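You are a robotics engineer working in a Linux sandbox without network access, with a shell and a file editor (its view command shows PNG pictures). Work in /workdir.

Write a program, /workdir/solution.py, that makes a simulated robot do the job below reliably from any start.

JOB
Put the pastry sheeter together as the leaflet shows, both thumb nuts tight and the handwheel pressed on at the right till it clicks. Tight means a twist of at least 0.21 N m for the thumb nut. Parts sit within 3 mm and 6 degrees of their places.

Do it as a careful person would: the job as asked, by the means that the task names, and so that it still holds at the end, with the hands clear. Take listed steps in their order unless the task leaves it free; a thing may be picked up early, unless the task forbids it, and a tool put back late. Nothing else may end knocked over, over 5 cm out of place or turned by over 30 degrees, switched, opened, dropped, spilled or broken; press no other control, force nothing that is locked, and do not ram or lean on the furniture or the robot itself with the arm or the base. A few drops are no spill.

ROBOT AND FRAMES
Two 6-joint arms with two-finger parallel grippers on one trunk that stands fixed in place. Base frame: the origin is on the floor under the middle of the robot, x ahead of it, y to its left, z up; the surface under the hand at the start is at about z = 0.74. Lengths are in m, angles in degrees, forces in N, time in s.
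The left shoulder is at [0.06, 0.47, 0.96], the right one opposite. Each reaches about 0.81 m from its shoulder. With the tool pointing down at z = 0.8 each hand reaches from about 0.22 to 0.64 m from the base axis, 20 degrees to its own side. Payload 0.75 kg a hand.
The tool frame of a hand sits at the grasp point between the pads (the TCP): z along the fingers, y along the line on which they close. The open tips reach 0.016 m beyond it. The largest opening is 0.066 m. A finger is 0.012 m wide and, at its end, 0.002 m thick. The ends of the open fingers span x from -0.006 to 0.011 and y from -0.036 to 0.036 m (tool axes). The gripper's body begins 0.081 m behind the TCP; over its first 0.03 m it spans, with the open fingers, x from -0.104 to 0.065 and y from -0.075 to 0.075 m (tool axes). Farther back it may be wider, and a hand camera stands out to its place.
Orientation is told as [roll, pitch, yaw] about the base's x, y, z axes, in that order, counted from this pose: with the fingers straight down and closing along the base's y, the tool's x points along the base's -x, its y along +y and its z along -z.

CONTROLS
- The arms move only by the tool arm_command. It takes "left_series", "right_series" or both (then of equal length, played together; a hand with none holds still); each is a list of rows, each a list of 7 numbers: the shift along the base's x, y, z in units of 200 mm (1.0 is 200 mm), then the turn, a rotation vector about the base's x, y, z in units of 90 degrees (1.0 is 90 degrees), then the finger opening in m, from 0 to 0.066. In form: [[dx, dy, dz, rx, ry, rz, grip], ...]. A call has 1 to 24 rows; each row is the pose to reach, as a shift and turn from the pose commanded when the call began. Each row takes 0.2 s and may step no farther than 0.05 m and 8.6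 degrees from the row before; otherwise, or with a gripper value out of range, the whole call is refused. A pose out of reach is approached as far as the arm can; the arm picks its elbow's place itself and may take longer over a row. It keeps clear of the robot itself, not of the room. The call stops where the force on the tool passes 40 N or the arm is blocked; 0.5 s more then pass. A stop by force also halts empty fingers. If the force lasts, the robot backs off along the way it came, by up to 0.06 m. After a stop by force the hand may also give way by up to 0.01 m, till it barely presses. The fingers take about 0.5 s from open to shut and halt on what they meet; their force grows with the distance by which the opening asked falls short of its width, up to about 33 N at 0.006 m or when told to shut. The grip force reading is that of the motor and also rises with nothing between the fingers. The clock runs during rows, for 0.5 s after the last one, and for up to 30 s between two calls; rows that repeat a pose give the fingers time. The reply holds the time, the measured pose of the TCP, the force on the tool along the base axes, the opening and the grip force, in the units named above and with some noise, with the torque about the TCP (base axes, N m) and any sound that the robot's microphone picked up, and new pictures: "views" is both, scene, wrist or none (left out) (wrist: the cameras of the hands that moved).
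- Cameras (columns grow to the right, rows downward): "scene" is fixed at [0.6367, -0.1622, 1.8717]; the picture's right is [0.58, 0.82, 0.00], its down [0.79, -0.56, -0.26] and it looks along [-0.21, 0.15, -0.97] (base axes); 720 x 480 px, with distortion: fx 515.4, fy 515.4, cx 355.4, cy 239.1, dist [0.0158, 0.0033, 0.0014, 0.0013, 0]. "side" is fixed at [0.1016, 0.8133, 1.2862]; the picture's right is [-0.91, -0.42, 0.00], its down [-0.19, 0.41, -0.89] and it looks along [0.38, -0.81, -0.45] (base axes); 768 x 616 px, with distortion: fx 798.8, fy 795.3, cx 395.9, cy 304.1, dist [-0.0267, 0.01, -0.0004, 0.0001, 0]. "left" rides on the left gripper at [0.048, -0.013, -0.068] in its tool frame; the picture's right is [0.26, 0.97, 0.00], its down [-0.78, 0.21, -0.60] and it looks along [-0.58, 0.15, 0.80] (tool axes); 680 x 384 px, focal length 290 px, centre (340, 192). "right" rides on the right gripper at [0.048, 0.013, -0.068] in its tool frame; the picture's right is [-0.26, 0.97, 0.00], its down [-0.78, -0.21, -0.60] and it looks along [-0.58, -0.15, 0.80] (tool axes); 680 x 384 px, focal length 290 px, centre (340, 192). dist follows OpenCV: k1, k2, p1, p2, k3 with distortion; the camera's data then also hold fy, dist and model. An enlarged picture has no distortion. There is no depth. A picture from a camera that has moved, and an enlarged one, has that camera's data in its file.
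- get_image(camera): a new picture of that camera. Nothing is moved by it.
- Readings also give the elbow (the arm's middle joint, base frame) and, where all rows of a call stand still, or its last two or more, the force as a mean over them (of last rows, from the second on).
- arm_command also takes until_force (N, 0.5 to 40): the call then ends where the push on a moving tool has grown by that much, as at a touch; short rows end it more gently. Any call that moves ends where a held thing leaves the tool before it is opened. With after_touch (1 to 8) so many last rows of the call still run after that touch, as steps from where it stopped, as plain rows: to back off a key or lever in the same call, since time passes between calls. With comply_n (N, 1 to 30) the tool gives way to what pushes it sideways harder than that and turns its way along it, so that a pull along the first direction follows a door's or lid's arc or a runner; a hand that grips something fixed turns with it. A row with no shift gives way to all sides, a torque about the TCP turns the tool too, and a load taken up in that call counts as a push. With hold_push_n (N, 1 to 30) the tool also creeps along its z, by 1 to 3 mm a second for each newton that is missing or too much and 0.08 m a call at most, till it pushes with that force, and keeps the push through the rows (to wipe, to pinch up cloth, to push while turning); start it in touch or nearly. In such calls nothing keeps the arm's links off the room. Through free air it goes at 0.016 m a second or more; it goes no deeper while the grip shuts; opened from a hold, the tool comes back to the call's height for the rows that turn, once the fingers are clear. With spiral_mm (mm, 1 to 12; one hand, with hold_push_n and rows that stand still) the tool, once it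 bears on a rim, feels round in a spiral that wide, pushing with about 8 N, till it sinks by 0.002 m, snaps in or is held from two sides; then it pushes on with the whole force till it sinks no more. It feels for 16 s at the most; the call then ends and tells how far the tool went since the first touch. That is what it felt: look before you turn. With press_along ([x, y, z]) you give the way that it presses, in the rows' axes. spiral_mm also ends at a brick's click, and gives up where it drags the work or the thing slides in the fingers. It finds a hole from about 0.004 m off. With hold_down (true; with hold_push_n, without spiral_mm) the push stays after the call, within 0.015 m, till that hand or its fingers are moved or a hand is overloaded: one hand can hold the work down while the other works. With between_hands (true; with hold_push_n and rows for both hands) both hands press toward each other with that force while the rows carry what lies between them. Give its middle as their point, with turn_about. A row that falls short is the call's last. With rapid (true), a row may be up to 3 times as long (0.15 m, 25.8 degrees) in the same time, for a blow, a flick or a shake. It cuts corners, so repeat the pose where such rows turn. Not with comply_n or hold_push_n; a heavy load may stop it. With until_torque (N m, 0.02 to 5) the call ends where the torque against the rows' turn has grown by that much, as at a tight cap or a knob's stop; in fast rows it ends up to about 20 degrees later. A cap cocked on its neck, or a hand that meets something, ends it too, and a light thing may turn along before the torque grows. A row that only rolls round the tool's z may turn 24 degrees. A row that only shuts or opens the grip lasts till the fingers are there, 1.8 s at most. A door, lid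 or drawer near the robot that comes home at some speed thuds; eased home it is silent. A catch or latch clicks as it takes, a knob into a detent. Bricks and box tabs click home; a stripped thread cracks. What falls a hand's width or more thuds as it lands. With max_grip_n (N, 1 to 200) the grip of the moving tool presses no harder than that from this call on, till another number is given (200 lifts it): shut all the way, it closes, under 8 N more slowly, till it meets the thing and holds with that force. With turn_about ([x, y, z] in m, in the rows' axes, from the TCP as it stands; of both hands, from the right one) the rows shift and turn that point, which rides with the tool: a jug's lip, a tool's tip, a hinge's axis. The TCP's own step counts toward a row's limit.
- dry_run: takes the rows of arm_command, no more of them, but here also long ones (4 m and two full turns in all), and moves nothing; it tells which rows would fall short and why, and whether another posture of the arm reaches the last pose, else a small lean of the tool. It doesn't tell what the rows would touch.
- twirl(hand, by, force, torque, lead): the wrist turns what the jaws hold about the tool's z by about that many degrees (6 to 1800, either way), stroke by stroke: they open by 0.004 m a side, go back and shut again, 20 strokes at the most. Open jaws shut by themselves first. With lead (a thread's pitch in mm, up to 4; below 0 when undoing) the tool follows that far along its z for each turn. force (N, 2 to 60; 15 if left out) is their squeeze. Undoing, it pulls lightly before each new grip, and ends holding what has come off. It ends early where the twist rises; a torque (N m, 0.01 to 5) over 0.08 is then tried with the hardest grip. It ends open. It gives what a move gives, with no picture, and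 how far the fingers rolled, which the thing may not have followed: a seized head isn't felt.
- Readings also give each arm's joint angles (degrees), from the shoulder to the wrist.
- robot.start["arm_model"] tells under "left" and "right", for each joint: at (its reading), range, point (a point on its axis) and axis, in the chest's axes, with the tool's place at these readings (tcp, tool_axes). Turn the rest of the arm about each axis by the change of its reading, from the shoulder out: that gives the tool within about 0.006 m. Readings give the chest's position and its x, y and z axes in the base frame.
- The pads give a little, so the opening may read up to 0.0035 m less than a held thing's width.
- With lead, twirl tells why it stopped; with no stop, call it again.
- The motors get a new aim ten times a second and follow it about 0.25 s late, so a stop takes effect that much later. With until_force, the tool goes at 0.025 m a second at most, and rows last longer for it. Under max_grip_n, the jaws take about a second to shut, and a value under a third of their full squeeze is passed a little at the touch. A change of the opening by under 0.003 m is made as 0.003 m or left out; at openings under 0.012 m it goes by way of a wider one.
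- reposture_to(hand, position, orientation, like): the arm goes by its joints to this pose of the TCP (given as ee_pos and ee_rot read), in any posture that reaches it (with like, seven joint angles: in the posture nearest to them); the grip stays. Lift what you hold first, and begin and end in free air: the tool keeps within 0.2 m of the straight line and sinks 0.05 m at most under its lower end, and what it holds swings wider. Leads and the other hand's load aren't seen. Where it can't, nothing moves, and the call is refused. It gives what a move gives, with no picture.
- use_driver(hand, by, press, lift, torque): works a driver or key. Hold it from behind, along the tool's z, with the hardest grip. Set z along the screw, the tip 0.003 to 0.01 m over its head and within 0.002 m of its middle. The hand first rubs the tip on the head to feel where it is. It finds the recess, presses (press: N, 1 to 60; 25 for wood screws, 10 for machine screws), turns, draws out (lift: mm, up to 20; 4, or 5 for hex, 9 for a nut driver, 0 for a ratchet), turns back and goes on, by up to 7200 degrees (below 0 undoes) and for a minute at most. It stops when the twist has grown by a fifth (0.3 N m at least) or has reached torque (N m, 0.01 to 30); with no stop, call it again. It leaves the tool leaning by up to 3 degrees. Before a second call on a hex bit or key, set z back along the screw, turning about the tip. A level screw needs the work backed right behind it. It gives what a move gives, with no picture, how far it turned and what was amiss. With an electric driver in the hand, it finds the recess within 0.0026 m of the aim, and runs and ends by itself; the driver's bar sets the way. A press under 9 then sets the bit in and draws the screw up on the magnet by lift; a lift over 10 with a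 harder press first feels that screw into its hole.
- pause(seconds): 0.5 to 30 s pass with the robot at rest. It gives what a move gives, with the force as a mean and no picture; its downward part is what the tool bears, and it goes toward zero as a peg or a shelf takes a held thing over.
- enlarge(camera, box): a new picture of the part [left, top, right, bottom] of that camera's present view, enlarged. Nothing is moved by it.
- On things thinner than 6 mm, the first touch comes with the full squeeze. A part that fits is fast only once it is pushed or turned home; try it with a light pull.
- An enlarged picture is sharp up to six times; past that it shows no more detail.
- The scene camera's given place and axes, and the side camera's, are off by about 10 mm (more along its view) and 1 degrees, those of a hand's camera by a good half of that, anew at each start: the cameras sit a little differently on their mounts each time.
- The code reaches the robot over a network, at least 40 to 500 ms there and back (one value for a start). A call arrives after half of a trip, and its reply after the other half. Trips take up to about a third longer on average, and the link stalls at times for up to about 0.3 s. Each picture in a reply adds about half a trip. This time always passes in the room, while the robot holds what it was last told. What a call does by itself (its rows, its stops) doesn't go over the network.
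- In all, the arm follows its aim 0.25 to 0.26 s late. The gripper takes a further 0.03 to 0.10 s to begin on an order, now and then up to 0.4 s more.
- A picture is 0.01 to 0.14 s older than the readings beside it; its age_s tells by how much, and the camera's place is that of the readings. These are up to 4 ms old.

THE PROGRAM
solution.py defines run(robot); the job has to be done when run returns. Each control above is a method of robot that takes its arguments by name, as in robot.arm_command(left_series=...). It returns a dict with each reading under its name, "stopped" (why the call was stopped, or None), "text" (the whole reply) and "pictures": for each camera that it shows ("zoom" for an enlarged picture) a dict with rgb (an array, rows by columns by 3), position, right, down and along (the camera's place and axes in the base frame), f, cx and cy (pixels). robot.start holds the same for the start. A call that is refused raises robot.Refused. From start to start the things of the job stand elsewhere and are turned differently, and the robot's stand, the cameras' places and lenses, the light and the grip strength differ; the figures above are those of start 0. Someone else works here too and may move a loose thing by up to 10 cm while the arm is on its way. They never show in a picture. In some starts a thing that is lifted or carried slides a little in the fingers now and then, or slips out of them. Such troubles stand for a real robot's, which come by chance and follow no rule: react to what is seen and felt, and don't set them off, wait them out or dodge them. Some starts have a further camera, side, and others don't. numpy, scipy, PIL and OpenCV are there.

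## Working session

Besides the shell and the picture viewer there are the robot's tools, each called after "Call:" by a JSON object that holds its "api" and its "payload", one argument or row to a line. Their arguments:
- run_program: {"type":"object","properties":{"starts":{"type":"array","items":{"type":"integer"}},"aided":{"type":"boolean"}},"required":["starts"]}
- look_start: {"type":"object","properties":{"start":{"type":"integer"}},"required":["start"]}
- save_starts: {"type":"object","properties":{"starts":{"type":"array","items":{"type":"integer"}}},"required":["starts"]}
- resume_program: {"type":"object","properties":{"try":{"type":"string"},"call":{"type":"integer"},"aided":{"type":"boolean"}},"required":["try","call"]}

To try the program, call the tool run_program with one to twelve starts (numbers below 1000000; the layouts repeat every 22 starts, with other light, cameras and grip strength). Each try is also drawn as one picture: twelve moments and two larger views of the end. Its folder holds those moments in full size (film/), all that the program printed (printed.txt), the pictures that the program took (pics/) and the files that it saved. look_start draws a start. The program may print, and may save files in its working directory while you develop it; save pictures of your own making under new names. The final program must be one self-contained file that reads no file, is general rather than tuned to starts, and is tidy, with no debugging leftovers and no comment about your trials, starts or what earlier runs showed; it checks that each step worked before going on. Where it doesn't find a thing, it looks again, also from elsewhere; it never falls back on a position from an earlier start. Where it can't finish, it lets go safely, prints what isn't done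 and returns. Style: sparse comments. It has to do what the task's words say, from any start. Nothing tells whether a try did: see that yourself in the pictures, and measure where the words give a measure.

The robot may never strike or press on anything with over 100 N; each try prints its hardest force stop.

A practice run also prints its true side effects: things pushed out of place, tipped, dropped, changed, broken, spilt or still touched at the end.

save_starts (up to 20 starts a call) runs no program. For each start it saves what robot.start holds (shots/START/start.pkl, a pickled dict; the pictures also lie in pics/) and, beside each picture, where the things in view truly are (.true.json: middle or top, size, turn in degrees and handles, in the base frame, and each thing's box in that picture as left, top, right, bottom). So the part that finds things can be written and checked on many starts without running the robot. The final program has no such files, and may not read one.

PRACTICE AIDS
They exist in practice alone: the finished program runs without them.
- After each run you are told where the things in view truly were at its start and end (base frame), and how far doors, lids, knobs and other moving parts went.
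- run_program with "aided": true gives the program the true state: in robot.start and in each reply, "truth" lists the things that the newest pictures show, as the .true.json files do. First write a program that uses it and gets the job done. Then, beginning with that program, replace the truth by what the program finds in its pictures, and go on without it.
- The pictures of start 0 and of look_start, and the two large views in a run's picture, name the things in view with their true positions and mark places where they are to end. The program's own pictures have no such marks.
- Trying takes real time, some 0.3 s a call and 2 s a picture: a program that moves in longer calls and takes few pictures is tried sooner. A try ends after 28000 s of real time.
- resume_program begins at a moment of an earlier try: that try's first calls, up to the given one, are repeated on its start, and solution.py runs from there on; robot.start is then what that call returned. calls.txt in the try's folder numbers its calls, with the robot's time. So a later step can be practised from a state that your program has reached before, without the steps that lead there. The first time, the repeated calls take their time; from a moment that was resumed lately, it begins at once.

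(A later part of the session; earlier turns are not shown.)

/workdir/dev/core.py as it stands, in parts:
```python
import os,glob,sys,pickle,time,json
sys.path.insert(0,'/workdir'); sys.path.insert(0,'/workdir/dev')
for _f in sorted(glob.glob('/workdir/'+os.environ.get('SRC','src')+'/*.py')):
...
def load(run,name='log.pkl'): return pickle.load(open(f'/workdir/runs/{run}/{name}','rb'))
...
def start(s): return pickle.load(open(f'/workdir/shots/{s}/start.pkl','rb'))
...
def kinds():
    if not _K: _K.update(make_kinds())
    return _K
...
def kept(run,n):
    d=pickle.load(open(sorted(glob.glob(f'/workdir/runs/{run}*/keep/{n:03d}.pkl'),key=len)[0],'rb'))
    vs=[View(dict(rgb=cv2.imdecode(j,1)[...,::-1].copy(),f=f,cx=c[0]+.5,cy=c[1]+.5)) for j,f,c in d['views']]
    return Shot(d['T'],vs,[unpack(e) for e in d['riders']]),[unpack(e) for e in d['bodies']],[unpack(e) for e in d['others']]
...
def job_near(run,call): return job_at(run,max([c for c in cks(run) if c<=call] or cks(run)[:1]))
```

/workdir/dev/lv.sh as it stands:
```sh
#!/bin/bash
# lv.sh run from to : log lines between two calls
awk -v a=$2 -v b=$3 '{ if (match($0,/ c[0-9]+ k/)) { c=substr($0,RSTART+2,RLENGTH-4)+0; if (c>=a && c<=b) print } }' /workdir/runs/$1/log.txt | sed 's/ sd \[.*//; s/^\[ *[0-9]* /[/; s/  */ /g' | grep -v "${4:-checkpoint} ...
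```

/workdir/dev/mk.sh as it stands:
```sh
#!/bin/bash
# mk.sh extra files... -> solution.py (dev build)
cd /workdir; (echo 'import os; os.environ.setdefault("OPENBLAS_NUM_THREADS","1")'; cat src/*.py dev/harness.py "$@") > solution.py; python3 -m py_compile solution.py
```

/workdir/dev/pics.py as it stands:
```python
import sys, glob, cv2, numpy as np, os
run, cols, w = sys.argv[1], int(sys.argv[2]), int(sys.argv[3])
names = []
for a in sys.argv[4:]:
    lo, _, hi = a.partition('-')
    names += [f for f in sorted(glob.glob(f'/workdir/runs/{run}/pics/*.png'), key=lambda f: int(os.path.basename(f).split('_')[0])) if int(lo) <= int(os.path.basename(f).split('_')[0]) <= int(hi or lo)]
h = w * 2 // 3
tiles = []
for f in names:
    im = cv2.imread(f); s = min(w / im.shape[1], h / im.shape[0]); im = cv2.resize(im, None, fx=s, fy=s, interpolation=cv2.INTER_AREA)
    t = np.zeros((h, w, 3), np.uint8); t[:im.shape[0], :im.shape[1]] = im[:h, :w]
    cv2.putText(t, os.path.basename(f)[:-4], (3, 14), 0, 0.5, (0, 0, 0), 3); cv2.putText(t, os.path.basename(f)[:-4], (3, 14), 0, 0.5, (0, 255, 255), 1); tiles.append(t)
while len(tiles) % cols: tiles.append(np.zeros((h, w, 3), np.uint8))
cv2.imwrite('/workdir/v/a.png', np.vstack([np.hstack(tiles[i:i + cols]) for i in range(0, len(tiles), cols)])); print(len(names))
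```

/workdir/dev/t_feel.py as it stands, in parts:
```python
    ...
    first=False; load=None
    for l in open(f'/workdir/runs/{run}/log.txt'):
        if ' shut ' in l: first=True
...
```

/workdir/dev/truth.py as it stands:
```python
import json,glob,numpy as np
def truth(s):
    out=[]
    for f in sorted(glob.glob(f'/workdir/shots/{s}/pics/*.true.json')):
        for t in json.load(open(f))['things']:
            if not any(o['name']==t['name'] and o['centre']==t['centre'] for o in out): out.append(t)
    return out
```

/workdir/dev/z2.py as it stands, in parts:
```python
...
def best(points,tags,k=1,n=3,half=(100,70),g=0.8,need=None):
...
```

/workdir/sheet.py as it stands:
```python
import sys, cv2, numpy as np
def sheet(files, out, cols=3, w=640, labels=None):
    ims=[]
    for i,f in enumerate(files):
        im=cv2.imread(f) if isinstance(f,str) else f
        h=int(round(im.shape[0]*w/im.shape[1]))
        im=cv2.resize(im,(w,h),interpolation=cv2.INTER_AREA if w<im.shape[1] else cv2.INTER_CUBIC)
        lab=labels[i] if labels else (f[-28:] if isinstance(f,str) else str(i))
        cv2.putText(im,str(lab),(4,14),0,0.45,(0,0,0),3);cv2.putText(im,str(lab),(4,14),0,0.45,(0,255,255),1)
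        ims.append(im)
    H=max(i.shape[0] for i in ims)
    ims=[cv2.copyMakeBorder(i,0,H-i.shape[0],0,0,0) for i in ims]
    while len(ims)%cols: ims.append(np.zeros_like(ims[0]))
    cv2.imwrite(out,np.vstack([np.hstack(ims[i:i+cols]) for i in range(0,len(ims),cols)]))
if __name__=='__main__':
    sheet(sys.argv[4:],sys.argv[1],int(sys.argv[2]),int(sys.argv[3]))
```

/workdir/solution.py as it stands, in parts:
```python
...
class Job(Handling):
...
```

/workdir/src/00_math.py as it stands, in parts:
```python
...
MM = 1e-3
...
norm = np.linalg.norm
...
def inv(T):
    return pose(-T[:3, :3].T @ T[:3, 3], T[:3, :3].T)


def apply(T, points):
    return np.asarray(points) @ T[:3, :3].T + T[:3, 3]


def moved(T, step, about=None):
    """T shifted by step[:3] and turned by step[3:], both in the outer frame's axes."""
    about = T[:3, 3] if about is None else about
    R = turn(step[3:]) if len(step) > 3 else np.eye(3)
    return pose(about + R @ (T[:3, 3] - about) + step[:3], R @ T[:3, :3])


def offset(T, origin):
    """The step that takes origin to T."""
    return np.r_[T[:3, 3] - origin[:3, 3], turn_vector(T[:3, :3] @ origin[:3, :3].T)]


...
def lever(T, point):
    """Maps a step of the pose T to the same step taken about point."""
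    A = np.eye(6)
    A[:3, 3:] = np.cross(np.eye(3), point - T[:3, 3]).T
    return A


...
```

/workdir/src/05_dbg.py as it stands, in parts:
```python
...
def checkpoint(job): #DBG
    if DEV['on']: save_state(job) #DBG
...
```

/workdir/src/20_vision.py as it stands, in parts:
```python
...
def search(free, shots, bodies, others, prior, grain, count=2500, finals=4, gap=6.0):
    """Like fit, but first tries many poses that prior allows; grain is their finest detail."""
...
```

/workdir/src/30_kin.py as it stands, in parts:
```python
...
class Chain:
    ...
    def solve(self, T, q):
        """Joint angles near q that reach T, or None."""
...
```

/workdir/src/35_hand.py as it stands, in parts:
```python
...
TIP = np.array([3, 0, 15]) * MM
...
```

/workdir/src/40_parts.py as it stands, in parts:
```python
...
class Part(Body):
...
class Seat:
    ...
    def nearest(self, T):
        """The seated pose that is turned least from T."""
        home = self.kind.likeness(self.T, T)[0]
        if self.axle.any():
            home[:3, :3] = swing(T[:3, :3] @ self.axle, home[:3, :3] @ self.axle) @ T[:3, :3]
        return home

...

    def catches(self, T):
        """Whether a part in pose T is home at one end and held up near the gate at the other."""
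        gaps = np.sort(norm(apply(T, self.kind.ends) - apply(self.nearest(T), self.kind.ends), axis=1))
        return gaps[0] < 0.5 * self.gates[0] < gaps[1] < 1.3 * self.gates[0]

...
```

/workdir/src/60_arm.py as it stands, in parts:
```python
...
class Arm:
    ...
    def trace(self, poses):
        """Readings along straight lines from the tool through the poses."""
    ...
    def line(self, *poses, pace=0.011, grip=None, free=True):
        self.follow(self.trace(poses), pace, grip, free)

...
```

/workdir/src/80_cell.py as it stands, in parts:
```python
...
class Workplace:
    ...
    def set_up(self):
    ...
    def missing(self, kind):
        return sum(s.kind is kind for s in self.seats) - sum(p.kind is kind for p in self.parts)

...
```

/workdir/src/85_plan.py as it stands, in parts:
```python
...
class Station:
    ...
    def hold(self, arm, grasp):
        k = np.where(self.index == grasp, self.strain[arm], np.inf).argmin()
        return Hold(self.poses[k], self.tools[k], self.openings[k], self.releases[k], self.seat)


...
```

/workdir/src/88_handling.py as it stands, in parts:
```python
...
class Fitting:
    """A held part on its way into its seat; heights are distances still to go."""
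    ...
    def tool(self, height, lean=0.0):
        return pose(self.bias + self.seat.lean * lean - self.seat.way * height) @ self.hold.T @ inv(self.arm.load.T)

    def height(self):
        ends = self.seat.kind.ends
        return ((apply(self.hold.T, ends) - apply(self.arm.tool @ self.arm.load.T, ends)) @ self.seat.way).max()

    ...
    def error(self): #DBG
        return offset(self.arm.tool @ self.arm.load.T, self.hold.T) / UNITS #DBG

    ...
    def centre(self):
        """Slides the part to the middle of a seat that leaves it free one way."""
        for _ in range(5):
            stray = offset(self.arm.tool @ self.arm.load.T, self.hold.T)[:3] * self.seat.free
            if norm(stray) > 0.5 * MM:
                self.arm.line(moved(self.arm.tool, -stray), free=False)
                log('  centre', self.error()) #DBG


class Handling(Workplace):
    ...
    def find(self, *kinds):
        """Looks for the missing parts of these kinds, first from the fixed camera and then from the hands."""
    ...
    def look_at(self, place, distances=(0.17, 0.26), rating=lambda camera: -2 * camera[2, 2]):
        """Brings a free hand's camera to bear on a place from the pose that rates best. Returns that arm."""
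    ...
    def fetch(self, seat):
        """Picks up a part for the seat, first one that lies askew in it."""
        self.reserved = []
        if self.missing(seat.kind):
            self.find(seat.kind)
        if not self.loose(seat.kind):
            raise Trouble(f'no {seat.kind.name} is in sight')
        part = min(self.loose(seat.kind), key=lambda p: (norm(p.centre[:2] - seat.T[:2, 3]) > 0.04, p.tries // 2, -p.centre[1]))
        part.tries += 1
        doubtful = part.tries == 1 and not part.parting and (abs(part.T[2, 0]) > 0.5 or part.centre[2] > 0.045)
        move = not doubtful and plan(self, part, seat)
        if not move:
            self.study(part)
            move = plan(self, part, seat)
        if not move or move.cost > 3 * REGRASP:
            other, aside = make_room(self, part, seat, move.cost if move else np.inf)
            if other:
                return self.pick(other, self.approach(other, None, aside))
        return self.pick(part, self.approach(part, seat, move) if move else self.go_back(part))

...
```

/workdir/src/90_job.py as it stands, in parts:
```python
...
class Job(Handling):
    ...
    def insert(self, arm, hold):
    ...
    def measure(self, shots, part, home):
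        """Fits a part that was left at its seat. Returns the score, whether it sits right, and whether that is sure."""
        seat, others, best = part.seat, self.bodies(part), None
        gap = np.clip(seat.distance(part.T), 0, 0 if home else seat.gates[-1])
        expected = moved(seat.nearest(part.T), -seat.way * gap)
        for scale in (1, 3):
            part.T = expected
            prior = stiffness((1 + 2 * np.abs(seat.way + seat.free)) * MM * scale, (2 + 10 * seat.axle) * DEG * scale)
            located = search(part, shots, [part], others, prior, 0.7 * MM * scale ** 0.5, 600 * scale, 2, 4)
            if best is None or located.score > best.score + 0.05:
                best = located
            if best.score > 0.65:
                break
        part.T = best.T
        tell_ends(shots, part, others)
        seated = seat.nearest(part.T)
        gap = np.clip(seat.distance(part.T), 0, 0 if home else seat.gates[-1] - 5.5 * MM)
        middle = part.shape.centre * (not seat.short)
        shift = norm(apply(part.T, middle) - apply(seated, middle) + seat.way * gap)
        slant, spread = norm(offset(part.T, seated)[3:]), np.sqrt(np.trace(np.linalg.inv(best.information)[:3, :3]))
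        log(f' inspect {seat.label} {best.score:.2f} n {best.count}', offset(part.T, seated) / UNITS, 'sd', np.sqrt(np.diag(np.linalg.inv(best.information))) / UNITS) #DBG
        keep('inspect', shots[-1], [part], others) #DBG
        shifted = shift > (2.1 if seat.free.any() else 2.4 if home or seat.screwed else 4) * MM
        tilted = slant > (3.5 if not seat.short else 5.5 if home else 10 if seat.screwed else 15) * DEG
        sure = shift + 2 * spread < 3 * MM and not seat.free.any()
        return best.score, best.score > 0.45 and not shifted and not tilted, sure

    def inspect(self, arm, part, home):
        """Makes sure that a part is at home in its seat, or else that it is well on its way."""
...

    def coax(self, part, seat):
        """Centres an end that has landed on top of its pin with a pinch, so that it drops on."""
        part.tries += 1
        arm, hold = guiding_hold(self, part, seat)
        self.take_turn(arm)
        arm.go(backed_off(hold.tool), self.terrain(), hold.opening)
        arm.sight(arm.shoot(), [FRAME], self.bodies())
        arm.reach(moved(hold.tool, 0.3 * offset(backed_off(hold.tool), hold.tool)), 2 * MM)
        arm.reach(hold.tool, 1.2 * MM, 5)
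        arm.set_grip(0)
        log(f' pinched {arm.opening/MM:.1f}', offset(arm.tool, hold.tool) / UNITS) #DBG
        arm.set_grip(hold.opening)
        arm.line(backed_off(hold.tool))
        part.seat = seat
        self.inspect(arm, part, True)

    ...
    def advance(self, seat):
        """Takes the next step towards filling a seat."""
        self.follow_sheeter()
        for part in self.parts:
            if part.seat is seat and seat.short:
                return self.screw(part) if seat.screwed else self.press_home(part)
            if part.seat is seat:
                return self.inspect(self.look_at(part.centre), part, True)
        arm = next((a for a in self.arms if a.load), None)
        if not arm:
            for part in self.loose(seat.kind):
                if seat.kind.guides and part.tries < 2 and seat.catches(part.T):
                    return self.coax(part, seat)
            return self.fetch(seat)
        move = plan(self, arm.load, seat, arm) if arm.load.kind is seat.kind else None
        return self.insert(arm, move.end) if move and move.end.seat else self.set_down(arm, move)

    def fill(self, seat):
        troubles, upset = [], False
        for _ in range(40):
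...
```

```bash
cd /workdir; python3 - <<'P'
import sys; sys.path.insert(0,'/workdir/dev'); from ed import sub
sub('88', '''        for _ in range(5):
            stray = offset(self.arm.tool @ self.arm.load.T, self.hold.T)[:3] * self.seat.free
            if norm(stray) > 0.5 * MM:
                self.arm.line(moved(self.arm.tool, -stray), free=False)
''', '''        height = min(self.height(), self.hold.release)
        for share in (0, 0.6, 0.6, 0.6):
            stray = offset(self.arm.tool @ self.arm.load.T, self.hold.T)[:3] * self.seat.free
            if norm(stray) > 0.7 * MM:
                self.bias = self.bias - share * stray
                self.arm.line(self.tool(height), free=False)
''')
sub('40', '''    def catches(self, T):''', '''    def snags(self, T):
        """The poses near the seated pose T in which either end of a long part is held up at the gate."""
        ends = apply(T, self.kind.ends)
        return [moved(T, np.r_[0, 0, 0, np.cross(self.way, b - a) * self.gates[-1] / norm(b - a) ** 2], a)
                for a, b in (ends, ends[::-1]) if self.kind.long]

    def catches(self, T):''')
sub('90', '''        for scale in (1, 3):
            part.T = expected
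''', '''        for part.T, scale in [(expected, 1), (expected, 3)] + [(T, 2) for T in seat.snags(expected)]:
''')
sub('90', '''                    return self.coax(part, seat)
            return self.fetch(seat)
''', '''                    return self.coax(part, seat)
            if self.missing(seat.kind):
                self.find(seat.kind)
            if self.missing(seat.kind) and seat.failures and not seat.short:
                return self.look_into(seat)
            return self.fetch(seat)
''')
sub('90', '''    def coax(self, part, seat):''', '''    def look_into(self, seat):
        """Sees whether a part that went missing on its way in is in the seat after all."""
        part = Part(seat.kind, seat.T)
        part.seat = seat
        self.parts.append(part)
        self.inspect(self.look_at(part.centre), part, True)

    def coax(self, part, seat):''')
sub('88', '''        if self.missing(seat.kind):
            self.find(seat.kind)
        if not self.loose''', '''        if not self.loose''')
P
cat > dev/t_measure.py <<'P'
from core import *
DEV['echo'] = True
def test(run, call, idx, ks):
    job = job_near(run, call); seat = job.seats[idx]
    for a in job.arms: a.load = None
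    job.parts = [p for p in job.parts if p.kind is not seat.kind or p.seat and p.seat is not seat]
    part = Part(seat.kind, seat.T); part.seat = seat; job.parts.append(part); shots = []
    for k in ks:
        shots.append(kept(run, k)[0]); t = time.time(); print(job.measure(shots, part, True), round(time.time() - t, 1))
if __name__ == '__main__':
    test('049_start1261', 480, 11, (185, 187, 189)); test('049_start1268', 550, 11, (200, 202, 204))
    test('049_start1261', 480, 11, (187,)); test('049_start1268', 550, 11, (204,))
    test('049_start1261', 480, 11, (201, 203))
P
cd dev; python3 t_measure.py | sed 's/ sd \[.*//'; sed -n '/    def __init__(self, robot)/,/    def park/p' ../src/80_cell.py; grep -n "reserved" ../src/*.py
```

```text
 inspect finger guard 0.77 n 210 [ 0.3  -0.01  0.94  1.89  0.57 -0.73]
(np.float64(0.771233550651327), True, np.False_) 0.1
 inspect finger guard 0.82 n 565 [ 0.1   0.75 12.31 14.15 -0.33 -0.36]
(np.float64(0.8173396675611001), False, np.False_) 0.5
 inspect finger guard 0.82 n 819 [-0.07  0.62 12.33 14.22 -0.23 -0.18]
(np.float64(0.8207092146885198), False, np.False_) 0.4
 inspect finger guard 0.67 n 189 [ 0.25  0.07  2.29  2.74  0.44 -0.46]
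(np.float64(0.6726138818171324), True, np.False_) 0.1
 inspect finger guard 0.82 n 515 [-0.18  0.89 12.56 14.12 -0.34  0.06]
(np.float64(0.8159421964919981), False, np.False_) 0.4
 inspect finger guard 0.72 n 887 [-0.19 -1.01 12.1  14.16 -0.28  0.16]
(np.float64(0.723754525956063), False, np.False_) 0.4
 inspect finger guard 0.86 n 334 [-3.69 -1.36 14.38 14.61 -2.81  0.09]
(np.float64(0.8649359845846645), False, np.False_) 0.2
 inspect finger guard 0.76 n 396 [-0.82 -1.47 12.95 14.32 -0.54  0.26]
(np.float64(0.7583684274283051), False, np.False_) 0.2
 inspect finger guard 0.81 n 180 [0.64 0.18 0.05 0.29 0.49 0.03]
(np.float64(0.8122820061318982), True, np.False_) 0.1
 inspect finger guard 0.79 n 406 [ 1.36 -0.87 -0.12 -0.01 -1.22  0.03]
(np.float64(0.7909074866540691), True, True) 0.1
    def __init__(self, robot):
        self.robot, self.kinds, self.parts = robot, make_kinds(), []
        self.seats = make_seats(self.kinds)
        self.scene, self.trunk, self.arms, self.reserved = None, None, [], []
        self.wide, FRAME.T, LEAFLET.T = View(robot.start['pictures']['scene']), pose(), pose()

    def set_up(self):
        for name in ('scene', 'side', 'left', 'right'):
            picture = self.robot.start['pictures'].get(name)
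            world = picture and find_mat(Shot(camera_pose(picture), [View(picture)]))
            if world is not None:
                break
        else:
            raise Trouble('the mat is not in sight')
        self.scene = inv(world) @ camera_pose(self.robot.start['pictures']['scene'])
        self.trunk = Body(TRUNK, inv(world), 'trunk')
        self.arms = [Arm(self.robot, side, inv(world)) for side in ('left', 'right')]
        for arm in self.arms:
            arm.synchronise()
        for arm in self.arms:
            self.calibrate(arm)
            self.trunk.T = arm.model.base
            self.park(arm)

    def bodies(self, *without):
        return [b for b in [FRAME, HOLDERS] + self.parts if b not in without]

    def terrain(self, *without):
        return Terrain(self.bodies(*without) + [MAT, LEAFLET, self.trunk])

    def park(self, arm):
../src/80_cell.py:13:        self.scene, self.trunk, self.arms, self.reserved = None, None, [], []
../src/85_plan.py:120:    free = Terrain(place.bodies(part, *ignore) + [LEAFLET] + place.reserved).heights[1, ::cell, ::cell] < 0
../src/85_plan.py:199:        place.reserved = [Body(shape, T) for h in wanted.holds
../src/85_plan.py:204:    place.reserved = []
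../src/88_handling.py:176:        self.reserved = []
```

```bash
cd /workdir/dev; cat > t_empty.py <<'P'
from core import *
import re
for run in ('049_start1256', '049_start1262', '049_start1271', '047_start1243'):
    L = open(f'/workdir/runs/{run}/log.txt').read().split('\n')
    job0 = job_near(run, 0); labels = [s.label for s in job0.seats]; seen = {}
    for l in L:
        m = re.search(r'c(\d+) k(\d+)\]  inspect (.*?) \d', l)
        if m: seen.setdefault(labels.index(m.group(3)), []).append((int(m.group(1)), int(m.group(2)) + 1))
    out = []
    for i, nxt in ((0, 1), (0, 2), (1, 4), (2, 3), (3, 4), (3, 5), (5, 6), (6, 7), (6, 8), (8, 9), (8, 10), (10, 11), (11, 12)):
        job = job_near(run, seen[i][-1][0]); seat = job.seats[nxt]
        part = Part(seat.kind, seat.T); part.seat = seat; job.parts.append(part)
        shots = [kept(run, k)[0] for c, k in seen[i][-2:]]
        s, right, sure = job.measure(shots, part, True); out.append(f'{nxt}:{s:.2f}{"R" if right else ""}{"S" if right and sure else ""}/{len(shots)}')
    print(run, *out)
P
python3 t_empty.py; cd ..; python3 - <<'P'
import glob, re, collections
n = collections.defaultdict(collections.Counter)
for f in glob.glob('runs/04[679]_*/log.txt'):
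    c = collections.Counter(re.findall(r'inspect (.*?) \d', open(f).read()))
    for k, v in c.items(): n[k][v] += 1
for k, v in n.items(): print(k, sorted(v.items()))
P
```

```text
049_start1256 1:0.46/2 2:0.28/2 4:0.25/2 3:0.15/2 4:0.40/2 5:0.30/2 6:0.36/2 7:0.47/2 8:0.31/2 9:0.20/1 10:0.00/1 11:0.50/1 12:0.24/2
049_start1262 1:0.48/2 2:0.30/2 4:0.65/1 3:0.55/1 4:0.00/1 5:0.27/1 6:0.28/1 7:0.54/2 8:0.37/2 9:0.13/2 10:0.18/2 11:0.66R/1 12:0.36/2
049_start1271 1:0.43/2 2:0.33/2 4:0.53/1 3:0.30/2 4:0.00/1 5:0.30/1 6:0.24/1 7:0.00/1 8:0.26/1 9:0.11/1 10:0.00/1 11:0.60/1 12:0.35/2
047_start1243 1:0.37/2 2:0.30/2 4:0.57/1 3:0.20/2 4:0.00/1 5:0.24/1 6:0.36/2 7:0.17/2 8:0.12/2 9:0.18/1 10:0.00/1 11:0.67R/1 12:0.30/2
flour pan [(2, 30), (5, 5), (8, 1)]
left lower bearing [(1, 34), (2, 2)]
right lower bearing [(1, 13), (2, 19), (3, 2)]
steel roller [(1, 16), (2, 18)]
left gap block [(1, 31), (2, 3)]
right gap block [(1, 29), (2, 5)]
wooden roller [(1, 14), (2, 20)]
left top block [(1, 32), (2, 2)]
right top block [(1, 32), (2, 2)]
back dough table [(1, 32), (2, 2)]
front dough table [(1, 30), (2, 3), (3, 1)]
finger guard [(1, 4), (2, 27), (5, 3)]
bridge plate [(1, 33), (2, 1)]
left thumb nut [(2, 33), (3, 1)]
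right thumb nut [(2, 34)]
handwheel [(2, 27), (3, 6), (4, 1)]
```

```bash
cd /workdir; python3 - <<'P'
import glob, re, collections
import numpy as np
n = collections.defaultdict(list)
for f in glob.glob('runs/04[679]_*/log.txt'):
    t = re.findall(r'inspect (.*?) (\d\.\d+) n (\d+)', open(f).read())
    c = collections.Counter(k for k, _, _ in t)
    for k, s, m in t:
        if c[k] == 1: n[k].append((float(s), int(m)))
for k, v in n.items(): v = np.array(v); print(k, len(v), v.min(0), np.median(v, 0))
P
for f in runs/04[679]_*/log.txt; do [ $(grep -c "inspect finger" $f) = 1 ] && grep "inspect finger\|plan finger" $f | cut -c1-180; done
```

```text
left lower bearing 34 [ 0.76 89.  ] [  0.855 284.5  ]
steel roller 16 [  0.77 186.  ] [  0.815 265.5  ]
left gap block 31 [  0.77 139.  ] [  0.82 419.  ]
right gap block 29 [  0.72 173.  ] [  0.82 415.  ]
wooden roller 14 [  0.76 183.  ] [  0.855 254.   ]
left top block 32 [  0.81 208.  ] [  0.88 298.5 ]
right top block 32 [  0.76 236.  ] [  0.86 356.5 ]
back dough table 32 [  0.67 323.  ] [  0.8 521. ]
front dough table 30 [  0.7 642. ] [7.90e-01 8.49e+02]
bridge plate 33 [  0.66 238.  ] [  0.81 413.  ]
right lower bearing 13 [  0.74 116.  ] [  0.83 237.  ]
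finger guard 4 [  0.72 208.  ] [  0.855 235.   ]
[1758 c524 k184]  plan finger guard: left g15 w3 cost 4.9 via 0 [0.2, 4.1] tilt [30, 30] open 16 rel 2 
[1793 c534 k187]  plan finger guard: left g72 w3 cost 4.2 via 0 [4.2] tilt [30] open 16 rel 2 
[1896 c562 k200]  inspect finger guard 0.84 n 208 [-0.18 -0.26 -0.62 -0.17  0.28 -0.54] sd [0.08 0.62 0.56 1.27 0.22 0.12]
[1662 c469 k172]  plan finger guard: right g12 w3 cost 4.0 via 0 [1.0, 2.6] tilt [45, 45] open 16 rel 2 
[1699 c480 k175]  plan finger guard: right g72 w3 cost 2.7 via 0 [2.7] tilt [45] open 16 rel 2 
[1759 c493 k181]  inspect finger guard 0.72 n 236 [-0.22  0.83  0.01  0.21  1.24 -0.38] sd [0.07 0.63 0.74 1.44 0.19 0.08]
[2032 c594 k201]  plan finger guard: right g15 w3 cost 4.4 via 0 [0.2, 3.6] tilt [30, 30] open 16 rel 2 
[2063 c603 k204]  plan finger guard: right g72 w3 cost 3.7 via 0 [3.7] tilt [30] open 16 rel 2 
[2125 c618 k210]  inspect finger guard 0.87 n 264 [-0.97  0.13 -0.85 -0.27  0.03  0.07] sd [0.07 0.57 0.63 1.16 0.18 0.09]
[2523 c598 k205]  plan finger guard: right g15 w3 cost 4.5 via 0 [0.2, 3.7] tilt [30, 30] open 16 rel 2 
[2574 c608 k208]  plan finger guard: right g72 w3 cost 3.8 via 0 [3.8] tilt [30] open 16 rel 2 
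[2683 c628 k216]  inspect finger guard 0.87 n 234 [-0.36  0.43 -0.58  0.19  0.47  0.04] sd [0.08 0.62 0.73 1.45 0.19 0.09]
```

```bash
cd /workdir; sed -n '/^def lever/,/^$/p' src/*.py; python3 - <<'P'
import sys; sys.path.insert(0,'/workdir/dev'); from ed import sub
sub('90', '''        slant, spread = norm(offset(part.T, seated)[3:]), np.sqrt(np.trace(np.linalg.inv(best.information)[:3, :3]))
''', '''        slant, slopes = norm(offset(part.T, seated)[3:]), [lever(part.T, end)[:3] for end in apply(part.T, part.kind.ends)]
        spread = np.sqrt(max(np.trace(A @ np.linalg.solve(best.information, A.T)) for A in slopes))
''')
sub('90', '''        sure = shift + 2 * spread < 3 * MM and not seat.free.any()
''', '''        sure = best.score > 0.65 and shift + 2 * spread < 3 * MM and not seat.free.any()
''')
P
cd dev; python3 t_measure.py | sed 's/ sd \[.*//' | tail -4; cat ../runs/050_start1278/pics/000_scene.json | head -c 400
```

```text
def lever(T, point):
    """Maps a step of the pose T to the same step taken about point."""
    A = np.eye(6)
    A[:3, 3:] = np.cross(np.eye(3), point - T[:3, 3]).T
    return A

 inspect finger guard 0.81 n 180 [0.64 0.18 0.05 0.29 0.49 0.03]
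(np.float64(0.8122820061318982), True, np.False_) 0.1
 inspect finger guard 0.79 n 406 [ 1.36 -0.87 -0.12 -0.01 -1.22  0.03]
(np.float64(0.7909074866540691), True, True) 0.1
{"position": [-0.0419, -0.051, 2.2018], "right": [0.0015, -1.0, 0.0], "down": [-0.9423, -0.0015, -0.3348], "along": [0.3348, 0.0005, -0.9423], "f": 644.2, "cx": 355.4, "cy": 239.1, "fy": 644.2, "dist": [0.0158, 0.0033, 0.0014, 0.0013, 0], "model": "radial", "age_s": 0.052}
```

```bash
cd /workdir; python3 - <<'P'
import sys; sys.path.insert(0,'/workdir/dev'); from ed import sub
sub('90', '''        clear = seat.gates[0] + 0.014
''', '''        clear = seat.gates[0] + 0.014
        log(' insert', offset(hold.T, seat.nearest(hold.T)) / UNITS, 'tip', apply(hold.tool, TIP) / MM) #DBG
''')
P
cat > dev/x_pan.py <<'P'
PATIENCE = 2
def old_centre(self):
    for _ in range(5):
        stray = offset(self.arm.tool @ self.arm.load.T, self.hold.T)[:3] * self.seat.free
        if norm(stray) > 0.5 * MM:
            self.arm.line(moved(self.arm.tool, -stray), free=False)
            log('  centre OLD', self.error())
@harness
def run(robot):
    if abs(robot.start['pictures']['scene']['position'][2] - 2.2018) < 2e-4: Fitting.centre = old_centre
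    job = Job(robot); job.set_up(); job.find(*job.kinds.values()); checkpoint(job)
    try: job.fill(job.seats[0])
    except Trouble as t: print('Giving up', t)
P
dev/mk.sh dev/x_pan.py
```

```text
(no output)
```

Call:
{"api": "run_program", "payload": {
  "starts": [1278,1255,1257,1225,1252,164],
  "aided": false
}}

```text
start 1278: the program ran to its end; ended at 195 s after 114 calls; force stops 0; side effects: none; picture: runs/051_start1278/film.png
truly, at the start (base frame, m): flour pan middle [0.439, -0.445, 0.763], turned 84.0 degrees; lower bearing middle [0.396, 0.395, 0.768], turned -2.0 degrees; lower bearing middle [0.49, 0.422, 0.753], turned -12.0 degrees; gap block middle [0.36, 0.244, 0.775], turned 97.0 degrees; gap block middle [0.326, 0.173, 0.775], turned 170.0 degrees; top block middle [0.333, 0.307, 0.768], turned -14.0 degrees; top block middle [0.348, 0.098, 0.768], turned 53.0 degrees; steel roller middle [0.543, 0.252, 0.777], turned -2.0 degrees; wooden roller middle [0.623, 0.257, 0.777], turned -2.0 degrees; dough table middle [0.52, -0.37, 0.766], turned 89.0 degrees; dough table middle [0.637, -0.41, 0.76], turned -88.0 degrees; finger guard middle [0.352, -0.021, 0.777], turned -92.0 degrees; bridge plate middle [0.459, 0.264, 0.777], turned -92.0 degrees; thumb nut middle [0.304, -0.328, 0.764], turned -116.0 degrees; thumb nut middle [0.301, -0.467, 0.749], turned 131.0 degrees; handwheel middle [0.365, -0.221, 0.793], turned -2.0 degrees
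truly, at the end (base frame, m): flour pan middle [0.521, -0.027, 0.778], turned -92.0 degrees; lower bearing middle [0.396, 0.395, 0.768], turned -2.0 degrees; lower bearing middle [0.49, 0.422, 0.753], turned -12.0 degrees; gap block middle [0.36, 0.244, 0.775], turned 97.0 degrees; gap block middle [0.326, 0.173, 0.775], turned 170.0 degrees; top block middle [0.333, 0.307, 0.768], turned -14.0 degrees; top block middle [0.348, 0.098, 0.768], turned 53.0 degrees; steel roller middle [0.543, 0.252, 0.777], turned -2.0 degrees; wooden roller middle [0.623, 0.257, 0.777], turned -2.0 degrees; dough table middle [0.52, -0.37, 0.766], turned 89.0 degrees; dough table middle [0.637, -0.41, 0.76], turned -88.0 degrees; finger guard middle [0.352, -0.021, 0.777], turned -92.0 degrees; bridge plate middle [0.459, 0.264, 0.777], turned -92.0 degrees; thumb nut middle [0.304, -0.328, 0.764], turned -116.0 degrees; thumb nut middle [0.301, -0.467, 0.749], turned 131.0 degrees; handwheel middle [0.365, -0.221, 0.793], turned -2.0 degrees

start 1255: the program ran to its end; ended at 219 s after 134 calls; force stops 0; side effects: none; picture: runs/051_start1255/film.png
truly, at the start (base frame, m): flour pan middle [0.474, -0.285, 0.763], turned -90.0 degrees; lower bearing middle [0.397, 0.502, 0.75], turned -87.0 degrees; lower bearing middle [0.347, 0.318, 0.768], turned 44.0 degrees; gap block middle [0.348, 0.424, 0.775], turned 173.0 degrees; gap block middle [0.45, 0.521, 0.757], turned 28.0 degrees; top block middle [0.556, 0.472, 0.768], turned 5.0 degrees; top block middle [0.479, -0.109, 0.768], turned 115.0 degrees; steel roller middle [0.565, 0.326, 0.777], turned 0.0 degrees; wooden roller middle [0.645, 0.334, 0.777], turned 0.0 degrees; dough table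 middle [0.554, -0.255, 0.766], turned -90.0 degrees; dough table middle [0.629, -0.333, 0.766], turned 88.0 degrees; finger guard middle [0.385, 0.045, 0.777], turned -90.0 degrees; bridge plate middle [0.481, 0.335, 0.777], turned -90.0 degrees; thumb nut middle [0.393, -0.214, 0.764], turned -145.0 degrees; thumb nut middle [0.372, -0.45, 0.749], turned 147.0 degrees; handwheel middle [0.407, -0.154, 0.793], turned 0.0 degrees
truly, at the end (base frame, m): flour pan middle [0.556, 0.046, 0.778], turned -90.0 degrees; lower bearing middle [0.397, 0.502, 0.75], turned -87.0 degrees; lower bearing middle [0.347, 0.318, 0.768], turned 44.0 degrees; gap block middle [0.348, 0.424, 0.775], turned 173.0 degrees; gap block middle [0.45, 0.521, 0.757], turned 28.0 degrees; top block middle [0.556, 0.472, 0.768], turned 5.0 degrees; top block middle [0.479, -0.109, 0.768], turned 115.0 degrees; steel roller middle [0.565, 0.326, 0.777], turned 0.0 degrees; wooden roller middle [0.645, 0.334, 0.777], turned 0.0 degrees; dough table middle [0.554, -0.255, 0.766], turned -90.0 degrees; dough table middle [0.629, -0.333, 0.766], turned 88.0 degrees; finger guard middle [0.385, 0.045, 0.777], turned -90.0 degrees; bridge plate middle [0.481, 0.335, 0.777], turned -90.0 degrees; thumb nut middle [0.393, -0.214, 0.764], turned -145.0 degrees; thumb nut middle [0.372, -0.45, 0.749], turned 147.0 degrees; handwheel middle [0.407, -0.154, 0.793], turned 0.0 degrees

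start 1257: the program ran to its end; ended at 189 s after 109 calls; force stops 0; side effects: none; picture: runs/051_start1257/film.png
truly, at the start (base frame, m): flour pan middle [0.376, -0.429, 0.763], turned -98.0 degrees; lower bearing middle [0.44, 0.055, 0.768], turned -121.0 degrees; lower bearing middle [0.37, 0.138, 0.768], turned -1.0 degrees; gap block middle [0.307, -0.019, 0.775], turned 143.0 degrees; gap block middle [0.381, 0.383, 0.757], turned -1.0 degrees; top block middle [0.478, 0.366, 0.757], turned -14.0 degrees; top block middle [0.357, 0.037, 0.768], turned -98.0 degrees; steel roller middle [0.545, 0.165, 0.777], turned -8.0 degrees; wooden roller middle [0.626, 0.163, 0.777], turned -8.0 degrees; dough table middle [0.459, -0.41, 0.766], turned -98.0 degrees; dough table middle [0.579, -0.457, 0.766], turned 41.0 degrees; finger guard middle [0.33, -0.09, 0.777], turned -98.0 degrees; bridge plate middle [0.463, 0.185, 0.777], turned -98.0 degrees; thumb nut middle [0.275, -0.42, 0.764], turned -73.0 degrees; thumb nut middle [0.361, -0.544, 0.749], turned -147.0 degrees; handwheel middle [0.326, -0.29, 0.793], turned -8.0 degrees
truly, at the end (base frame, m): flour pan middle [0.498, -0.114, 0.778], turned 82.0 degrees; lower bearing middle [0.44, 0.055, 0.768], turned -121.0 degrees; lower bearing middle [0.37, 0.138, 0.768], turned -1.0 degrees; gap block middle [0.307, -0.019, 0.775], turned 143.0 degrees; gap block middle [0.381, 0.383, 0.757], turned -1.0 degrees; top block middle [0.478, 0.366, 0.757], turned -14.0 degrees; top block middle [0.357, 0.037, 0.768], turned -98.0 degrees; steel roller middle [0.545, 0.165, 0.777], turned -8.0 degrees; wooden roller middle [0.626, 0.163, 0.777], turned -8.0 degrees; dough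 table middle [0.459, -0.41, 0.766], turned -98.0 degrees; dough table middle [0.579, -0.457, 0.766], turned 41.0 degrees; finger guard middle [0.33, -0.09, 0.777], turned -98.0 degrees; bridge plate middle [0.463, 0.185, 0.777], turned -98.0 degrees; thumb nut middle [0.275, -0.42, 0.764], turned -73.0 degrees; thumb nut middle [0.361, -0.544, 0.749], turned -147.0 degrees; handwheel middle [0.326, -0.29, 0.793], turned -8.0 degrees

start 1225: the program ran to its end; ended at 203 s after 120 calls; force stops 0; side effects: none; picture: runs/051_start1225/film.png
truly, at the start (base frame, m): flour pan middle [0.426, -0.442, 0.763], turned -89.0 degrees; lower bearing middle [0.255, 0.325, 0.768], turned 119.0 degrees; lower bearing middle [0.35, 0.075, 0.768], turned 6.0 degrees; gap block middle [0.315, 0.161, 0.775], turned -146.0 degrees; gap block middle [0.611, 0.278, 0.76], turned 11.0 degrees; top block middle [0.251, 0.244, 0.768], turned 163.0 degrees; top block middle [0.473, 0.389, 0.75], turned -132.0 degrees; steel roller middle [0.471, 0.213, 0.777], turned 3.0 degrees; wooden roller middle [0.551, 0.226, 0.777], turned 3.0 degrees; dough table middle [0.495, -0.31, 0.766], turned -1.0 degrees; dough table middle [0.58, -0.466, 0.766], turned 101.0 degrees; finger guard middle [0.307, -0.078, 0.777], turned -87.0 degrees; bridge plate middle [0.386, 0.217, 0.777], turned -87.0 degrees; thumb nut middle [0.329, -0.349, 0.764], turned -142.0 degrees; thumb nut middle [0.316, -0.494, 0.764], turned -66.0 degrees; handwheel middle [0.339, -0.275, 0.793], turned 3.0 degrees
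truly, at the end (base frame, m): flour pan middle [0.476, -0.069, 0.778], turned -87.0 degrees; lower bearing middle [0.255, 0.325, 0.768], turned 119.0 degrees; lower bearing middle [0.35, 0.075, 0.768], turned 6.0 degrees; gap block middle [0.315, 0.161, 0.775], turned -146.0 degrees; gap block middle [0.611, 0.278, 0.76], turned 11.0 degrees; top block middle [0.251, 0.244, 0.768], turned 163.0 degrees; top block middle [0.473, 0.389, 0.75], turned -132.0 degrees; steel roller middle [0.471, 0.213, 0.777], turned 3.0 degrees; wooden roller middle [0.551, 0.226, 0.777], turned 3.0 degrees; dough table middle [0.495, -0.31, 0.766], turned -1.0 degrees; dough table middle [0.58, -0.466, 0.766], turned 101.0 degrees; finger guard middle [0.307, -0.078, 0.777], turned -87.0 degrees; bridge plate middle [0.386, 0.217, 0.777], turned -87.0 degrees; thumb nut middle [0.329, -0.349, 0.764], turned -142.0 degrees; thumb nut middle [0.316, -0.494, 0.764], turned -66.0 degrees; handwheel middle [0.339, -0.275, 0.793], turned 3.0 degrees

start 1252: the program ran to its end; ended at 219 s after 119 calls; force stops 0; side effects: none; picture: runs/051_start1252/film.png
truly, at the start (base frame, m): flour pan middle [0.341, -0.461, 0.763], turned -104.0 degrees; lower bearing middle [0.408, 0.298, 0.768], turned 139.0 degrees; lower bearing middle [0.491, 0.279, 0.768], turned -121.0 degrees; gap block middle [0.383, -0.01, 0.775], turned 167.0 degrees; gap block middle [0.379, 0.111, 0.775], turned 168.0 degrees; top block middle [0.442, 0.022, 0.768], turned -98.0 degrees; top block middle [0.49, -0.009, 0.768], turned -128.0 degrees; steel roller middle [0.58, 0.109, 0.777], turned -14.0 degrees; wooden roller middle [0.66, 0.097, 0.777], turned -14.0 degrees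; dough table middle [0.426, -0.452, 0.766], turned -104.0 degrees; dough table middle [0.558, -0.525, 0.765], turned -59.0 degrees; finger guard middle [0.336, -0.119, 0.777], turned -104.0 degrees; bridge plate middle [0.501, 0.138, 0.777], turned -104.0 degrees; thumb nut middle [0.215, -0.453, 0.764], turned -55.0 degrees; thumb nut middle [0.256, -0.502, 0.764], turned -27.0 degrees; handwheel middle [0.308, -0.317, 0.793], turned -14.0 degrees
truly, at the end (base frame, m): flour pan middle [0.501, -0.161, 0.778], turned 75.0 degrees; lower bearing middle [0.408, 0.298, 0.768], turned 139.0 degrees; lower bearing middle [0.491, 0.279, 0.768], turned -121.0 degrees; gap block middle [0.383, -0.01, 0.775], turned 167.0 degrees; gap block middle [0.379, 0.111, 0.775], turned 168.0 degrees; top block middle [0.442, 0.022, 0.768], turned -98.0 degrees; top block middle [0.49, -0.009, 0.768], turned -128.0 degrees; steel roller middle [0.58, 0.109, 0.777], turned -14.0 degrees; wooden roller middle [0.66, 0.097, 0.777], turned -14.0 degrees; dough table middle [0.426, -0.452, 0.766], turned -104.0 degrees; dough table middle [0.558, -0.525, 0.765], turned -59.0 degrees; finger guard middle [0.336, -0.119, 0.777], turned -104.0 degrees; bridge plate middle [0.501, 0.138, 0.777], turned -104.0 degrees; thumb nut middle [0.215, -0.453, 0.764], turned -55.0 degrees; thumb nut middle [0.256, -0.502, 0.764], turned -27.0 degrees; handwheel middle [0.308, -0.317, 0.793], turned -14.0 degrees

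start 164: the program ran to its end; ended at 186 s after 104 calls; force stops 0; side effects: none; picture: runs/051_start164/film.png
truly, at the start (base frame, m): flour pan middle [0.424, -0.282, 0.763], turned -84.0 degrees; lower bearing middle [0.375, 0.199, 0.768], turned 153.0 degrees; lower bearing middle [0.234, 0.44, 0.768], turned 50.0 degrees; gap block middle [0.299, 0.489, 0.76], turned 0.0 degrees; gap block middle [0.305, 0.286, 0.775], turned -81.0 degrees; top block middle [0.324, 0.163, 0.768], turned -21.0 degrees; top block middle [0.232, 0.385, 0.768], turned -37.0 degrees; steel roller middle [0.453, 0.335, 0.777], turned 6.0 degrees; wooden roller middle [0.532, 0.352, 0.777], turned 6.0 degrees; dough table middle [0.501, -0.244, 0.766], turned -84.0 degrees; dough table middle [0.637, -0.267, 0.766], turned -26.0 degrees; finger guard middle [0.302, 0.038, 0.777], turned -84.0 degrees; bridge plate middle [0.368, 0.336, 0.777], turned -84.0 degrees; thumb nut middle [0.307, -0.227, 0.764], turned 65.0 degrees; thumb nut middle [0.309, -0.323, 0.764], turned 144.0 degrees; handwheel middle [0.343, -0.158, 0.793], turned 6.0 degrees
truly, at the end (base frame, m): flour pan middle [0.471, 0.054, 0.778], turned -84.0 degrees; lower bearing middle [0.375, 0.199, 0.768], turned 153.0 degrees; lower bearing middle [0.234, 0.44, 0.768], turned 50.0 degrees; gap block middle [0.299, 0.489, 0.76], turned 0.0 degrees; gap block middle [0.305, 0.286, 0.775], turned -81.0 degrees; top block middle [0.324, 0.163, 0.768], turned -21.0 degrees; top block middle [0.232, 0.385, 0.768], turned -37.0 degrees; steel roller middle [0.453, 0.335, 0.777], turned 6.0 degrees; wooden roller middle [0.532, 0.352, 0.777], turned 6.0 degrees; dough table middle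 [0.501, -0.244, 0.766], turned -84.0 degrees; dough table middle [0.637, -0.267, 0.766], turned -26.0 degrees; finger guard middle [0.302, 0.038, 0.777], turned -84.0 degrees; bridge plate middle [0.368, 0.336, 0.777], turned -84.0 degrees; thumb nut middle [0.307, -0.227, 0.764], turned 65.0 degrees; thumb nut middle [0.309, -0.323, 0.764], turned 144.0 degrees; handwheel middle [0.343, -0.158, 0.793], turned 6.0 degrees
```

```bash
cd /workdir; for s in 1278 1255 1257 1225 1252 164; do echo "--- $s"; dev/lv.sh 051_start$s 60 200 'checkpoint' 130 | grep "plan\|insert\|peck\|down\|centre\|inspect\|TROU" | tail -12; done; python3 dev/pics.py 050_start1278 6 320 131 138 144 150 157 174 191 198 201 205 210 220 230 235 244 247 250 257 269 276 279 282 287 294 299 302 305 311 317 321 329 333 336 361
```

```text
--- 1278
[c80 k35] plan flour pan: right g224 w3 cost 3.6 via 0 [3.6] tilt [30] open 16 rel 0 
[c80 k35] insert [ 0.02 -0. 2.74 -0. -7. 0. ] tip [-22.28 41.29 26.85]
[c87 k38] peck [ -1.15 0.57 115.28 -0.25 0.2 0.44]
[c97 k43] peck [-0.34 -0.04 1.55 0.32 -0.4 0.07]
[c101 k45] down 0 [-0.49 -0.64 0.8 0.22 -0.31 0.07]
[c102 k45] centre OLD [-0.62 -0.81 1.27 0.21 -0.23 -0.09]
[c103 k45] centre OLD [-1. -0.67 1.85 0.11 -0.24 -0.09]
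[c104 k45] centre OLD [-1.01 -0.66 1.81 0.1 -0.15 -0.04]
[c105 k45] centre OLD [-1.01 -0.66 1.81 0.1 -0.15 -0.04]
[c106 k45] centre OLD [-1. -0.67 1.85 0.11 -0.24 -0.09]
[c111 k46] inspect flour pan 0.91 n 321 [-0.38 0.37 0.27 0.27 0.1 0.33]
[c114 k48] inspect flour pan 0.88 n 783 [-0.15 1.12 -0. 0.05 -0.51 0.24]
--- 1255
[c84 k36] set down [ 0.04 1.74 0.27 0.19 0.08 -0.06]
[c88 k37] plan flour pan: left g199 w3 cost 12.2 via 0 [5.7, 4.7] tilt [30, 33] open 16 rel 2 
[c101 k40] plan flour pan: left g224 w3 cost 4.7 via 0 [4.7] tilt [32] open 16 rel 1 
[c101 k40] insert [ -0.3 0. 5.46 -0. -14. 0. ] tip [-23.81 -41.15 26.8 ]
[c108 k43] peck [ 0.67 0.58 113.4 -0.1 -0.08 0.02]
[c119 k48] peck [ 0.74 0.38 -0.22 -0.31 -0.33 0.07]
[c123 k50] down 0 [-0.21 1.09 2.85 -0.24 -0.44 0.22]
[c124 k50] centre [-0.16 2.12 2.98 0.19 -0.44 0.27]
[c125 k50] centre [-0.17 0.8 3.32 0.03 -0.22 0.17]
[c126 k50] centre [-0.25 0.49 3.54 -0.05 -0.11 0.23]
[c131 k51] inspect flour pan 0.92 n 349 [ 0.39 1.27 0.49 0.26 -0.42 0.3 ]
[c134 k53] inspect flour pan 0.92 n 912 [ 0.69 0.94 0.04 -0. -0.58 0.13]
--- 1257
[c73 k32] plan flour pan: right g24 w45 cost 1.5 via 0 [0.2, 1.3] tilt [0, 7] open 58 rel 0 
[c81 k35] plan flour pan: right g224 w45 cost 1.3 via 0 [1.3] tilt [7] open 58 rel 0 
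[c81 k35] insert [ 0.02 -0. 2.74 -0. -7. 0. ] tip [-1.24 0.65 27.12]
[c93 k39] peck [ -0.33 -0.23 111.03 0. 0.09 -0.16]
[c99 k44] peck [ 0.31 -0.68 0.59 -0.02 0.01 0.03]
[c102 k46] down 0 [ 0.17 -0.64 0.55 -0.01 -0.06 0.15]
[c106 k47] inspect flour pan 0.94 n 291 [-0.27 -1. 0.59 0.35 -0.09 0.03]
[c109 k49] inspect flour pan 0.91 n 745 [-0.28 -1.44 0.03 0.09 -0.19 0.1 ]
--- 1225
[c73 k32] plan flour pan: right g25 w45 cost 2.1 via 0 [0.2, 1.9] tilt [0, 7] open 58 rel 0 
[c81 k35] plan flour pan: right g224 w45 cost 2.0 via 0 [2.0] tilt [7] open 58 rel 0 
[c81 k35] insert [ 0.02 -0. 2.74 0. -7. -0. ] tip [-0.72 1.33 26.89]
[c95 k42] peck [ -0.59 0.72 113.13 0.02 0.16 0.23]
[c101 k47] peck [-0.62 0.66 6.24 0.32 -0.03 0.27]
[c106 k49] peck [ 0.33 -0.27 0.79 0.11 0.01 0.17]
[c109 k51] down 0 [-0.12 -1.2 1.42 0.01 0.05 0.18]
[c110 k51] centre [ 0.06 -1.35 0.93 -0.08 -0.15 0.18]
[c111 k51] centre [-0.07 -1.33 1.03 -0.29 -0.06 0.18]
[c112 k51] centre [ 0.2 0.22 1.32 0.11 -0.05 0.08]
[c117 k52] inspect flour pan 0.92 n 349 [-0.4 -0.15 0.97 0.76 -0.42 -0.09]
[c120 k54] inspect flour pan 0.88 n 843 [-0.36 -0.37 0.13 0.05 -0.55 -0.03]
--- 1252
[c78 k36] plan flour pan: right g24 w45 cost 1.6 via 0 [0.9, 0.7] tilt [0, 7] open 58 rel 0 
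[c86 k39] plan flour pan: right g224 w45 cost 0.7 via 0 [0.7] tilt [7] open 58 rel 0 
[c86 k39] insert [ 0.02 -0. 2.74 -0. -7. 0. ] tip [-1.06 0.41 26.75]
[c97 k43] peck [ -0.46 -1.11 110.85 -0.2 -0.02 -0.38]
[c107 k48] peck [ 0.64 0.2 0.59 -0. -0.14 -0.15]
[c110 k50] down 0 [-0.25 -1.54 1.31 -0.08 -0.07 -0.14]
[c111 k50] centre [ 0.11 0.14 0.61 0.22 -0.27 -0.15]
[c116 k51] inspect flour pan 0.93 n 359 [ 0.27 1.44 1.08 0.48 -0.25 0. ]
[c119 k53] inspect flour pan 0.85 n 832 [ 0.26 0.91 0.18 0.07 -0.37 0.03]
--- 164
[c70 k32] plan flour pan: right g145 w3 cost 10.7 via 0 [0.2, 9.1] tilt [15, 31] open 9 rel 1 
[c78 k35] plan flour pan: right g224 w3 cost 8.6 via 0 [8.6] tilt [31] open 16 rel 2 
[c78 k35] insert [ -1.92 0. 10.69 -0. -28. 0. ] tip [-24.78 0.46 24.35]
[c83 k38] peck [ 0.96 -0.9 113.56 0.05 -0.07 -0.18]
[c91 k43] peck [ 0.68 -1.69 1.15 -0.14 0.26 -0.14]
[c94 k45] down 0 [ 0.91 -1.55 0.63 -0.06 0.14 -0.09]
[c95 k45] centre [ 0.56 -2.09 1.89 -0.05 0.04 -0.01]
[c96 k45] centre [ 0.43 -1.36 2.43 -0.02 -0.12 -0.23]
[c97 k45] centre [ 0.39 -0.55 2.41 -0.11 -0.13 -0.22]
[c101 k46] inspect flour pan 0.88 n 165 [-0.28 -0.78 0.47 0.35 -1.08 0.03]
[c104 k48] inspect flour pan 0.89 n 593 [-0.22 -0.76 0.07 -0.08 -0.67 -0.03]
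34
```

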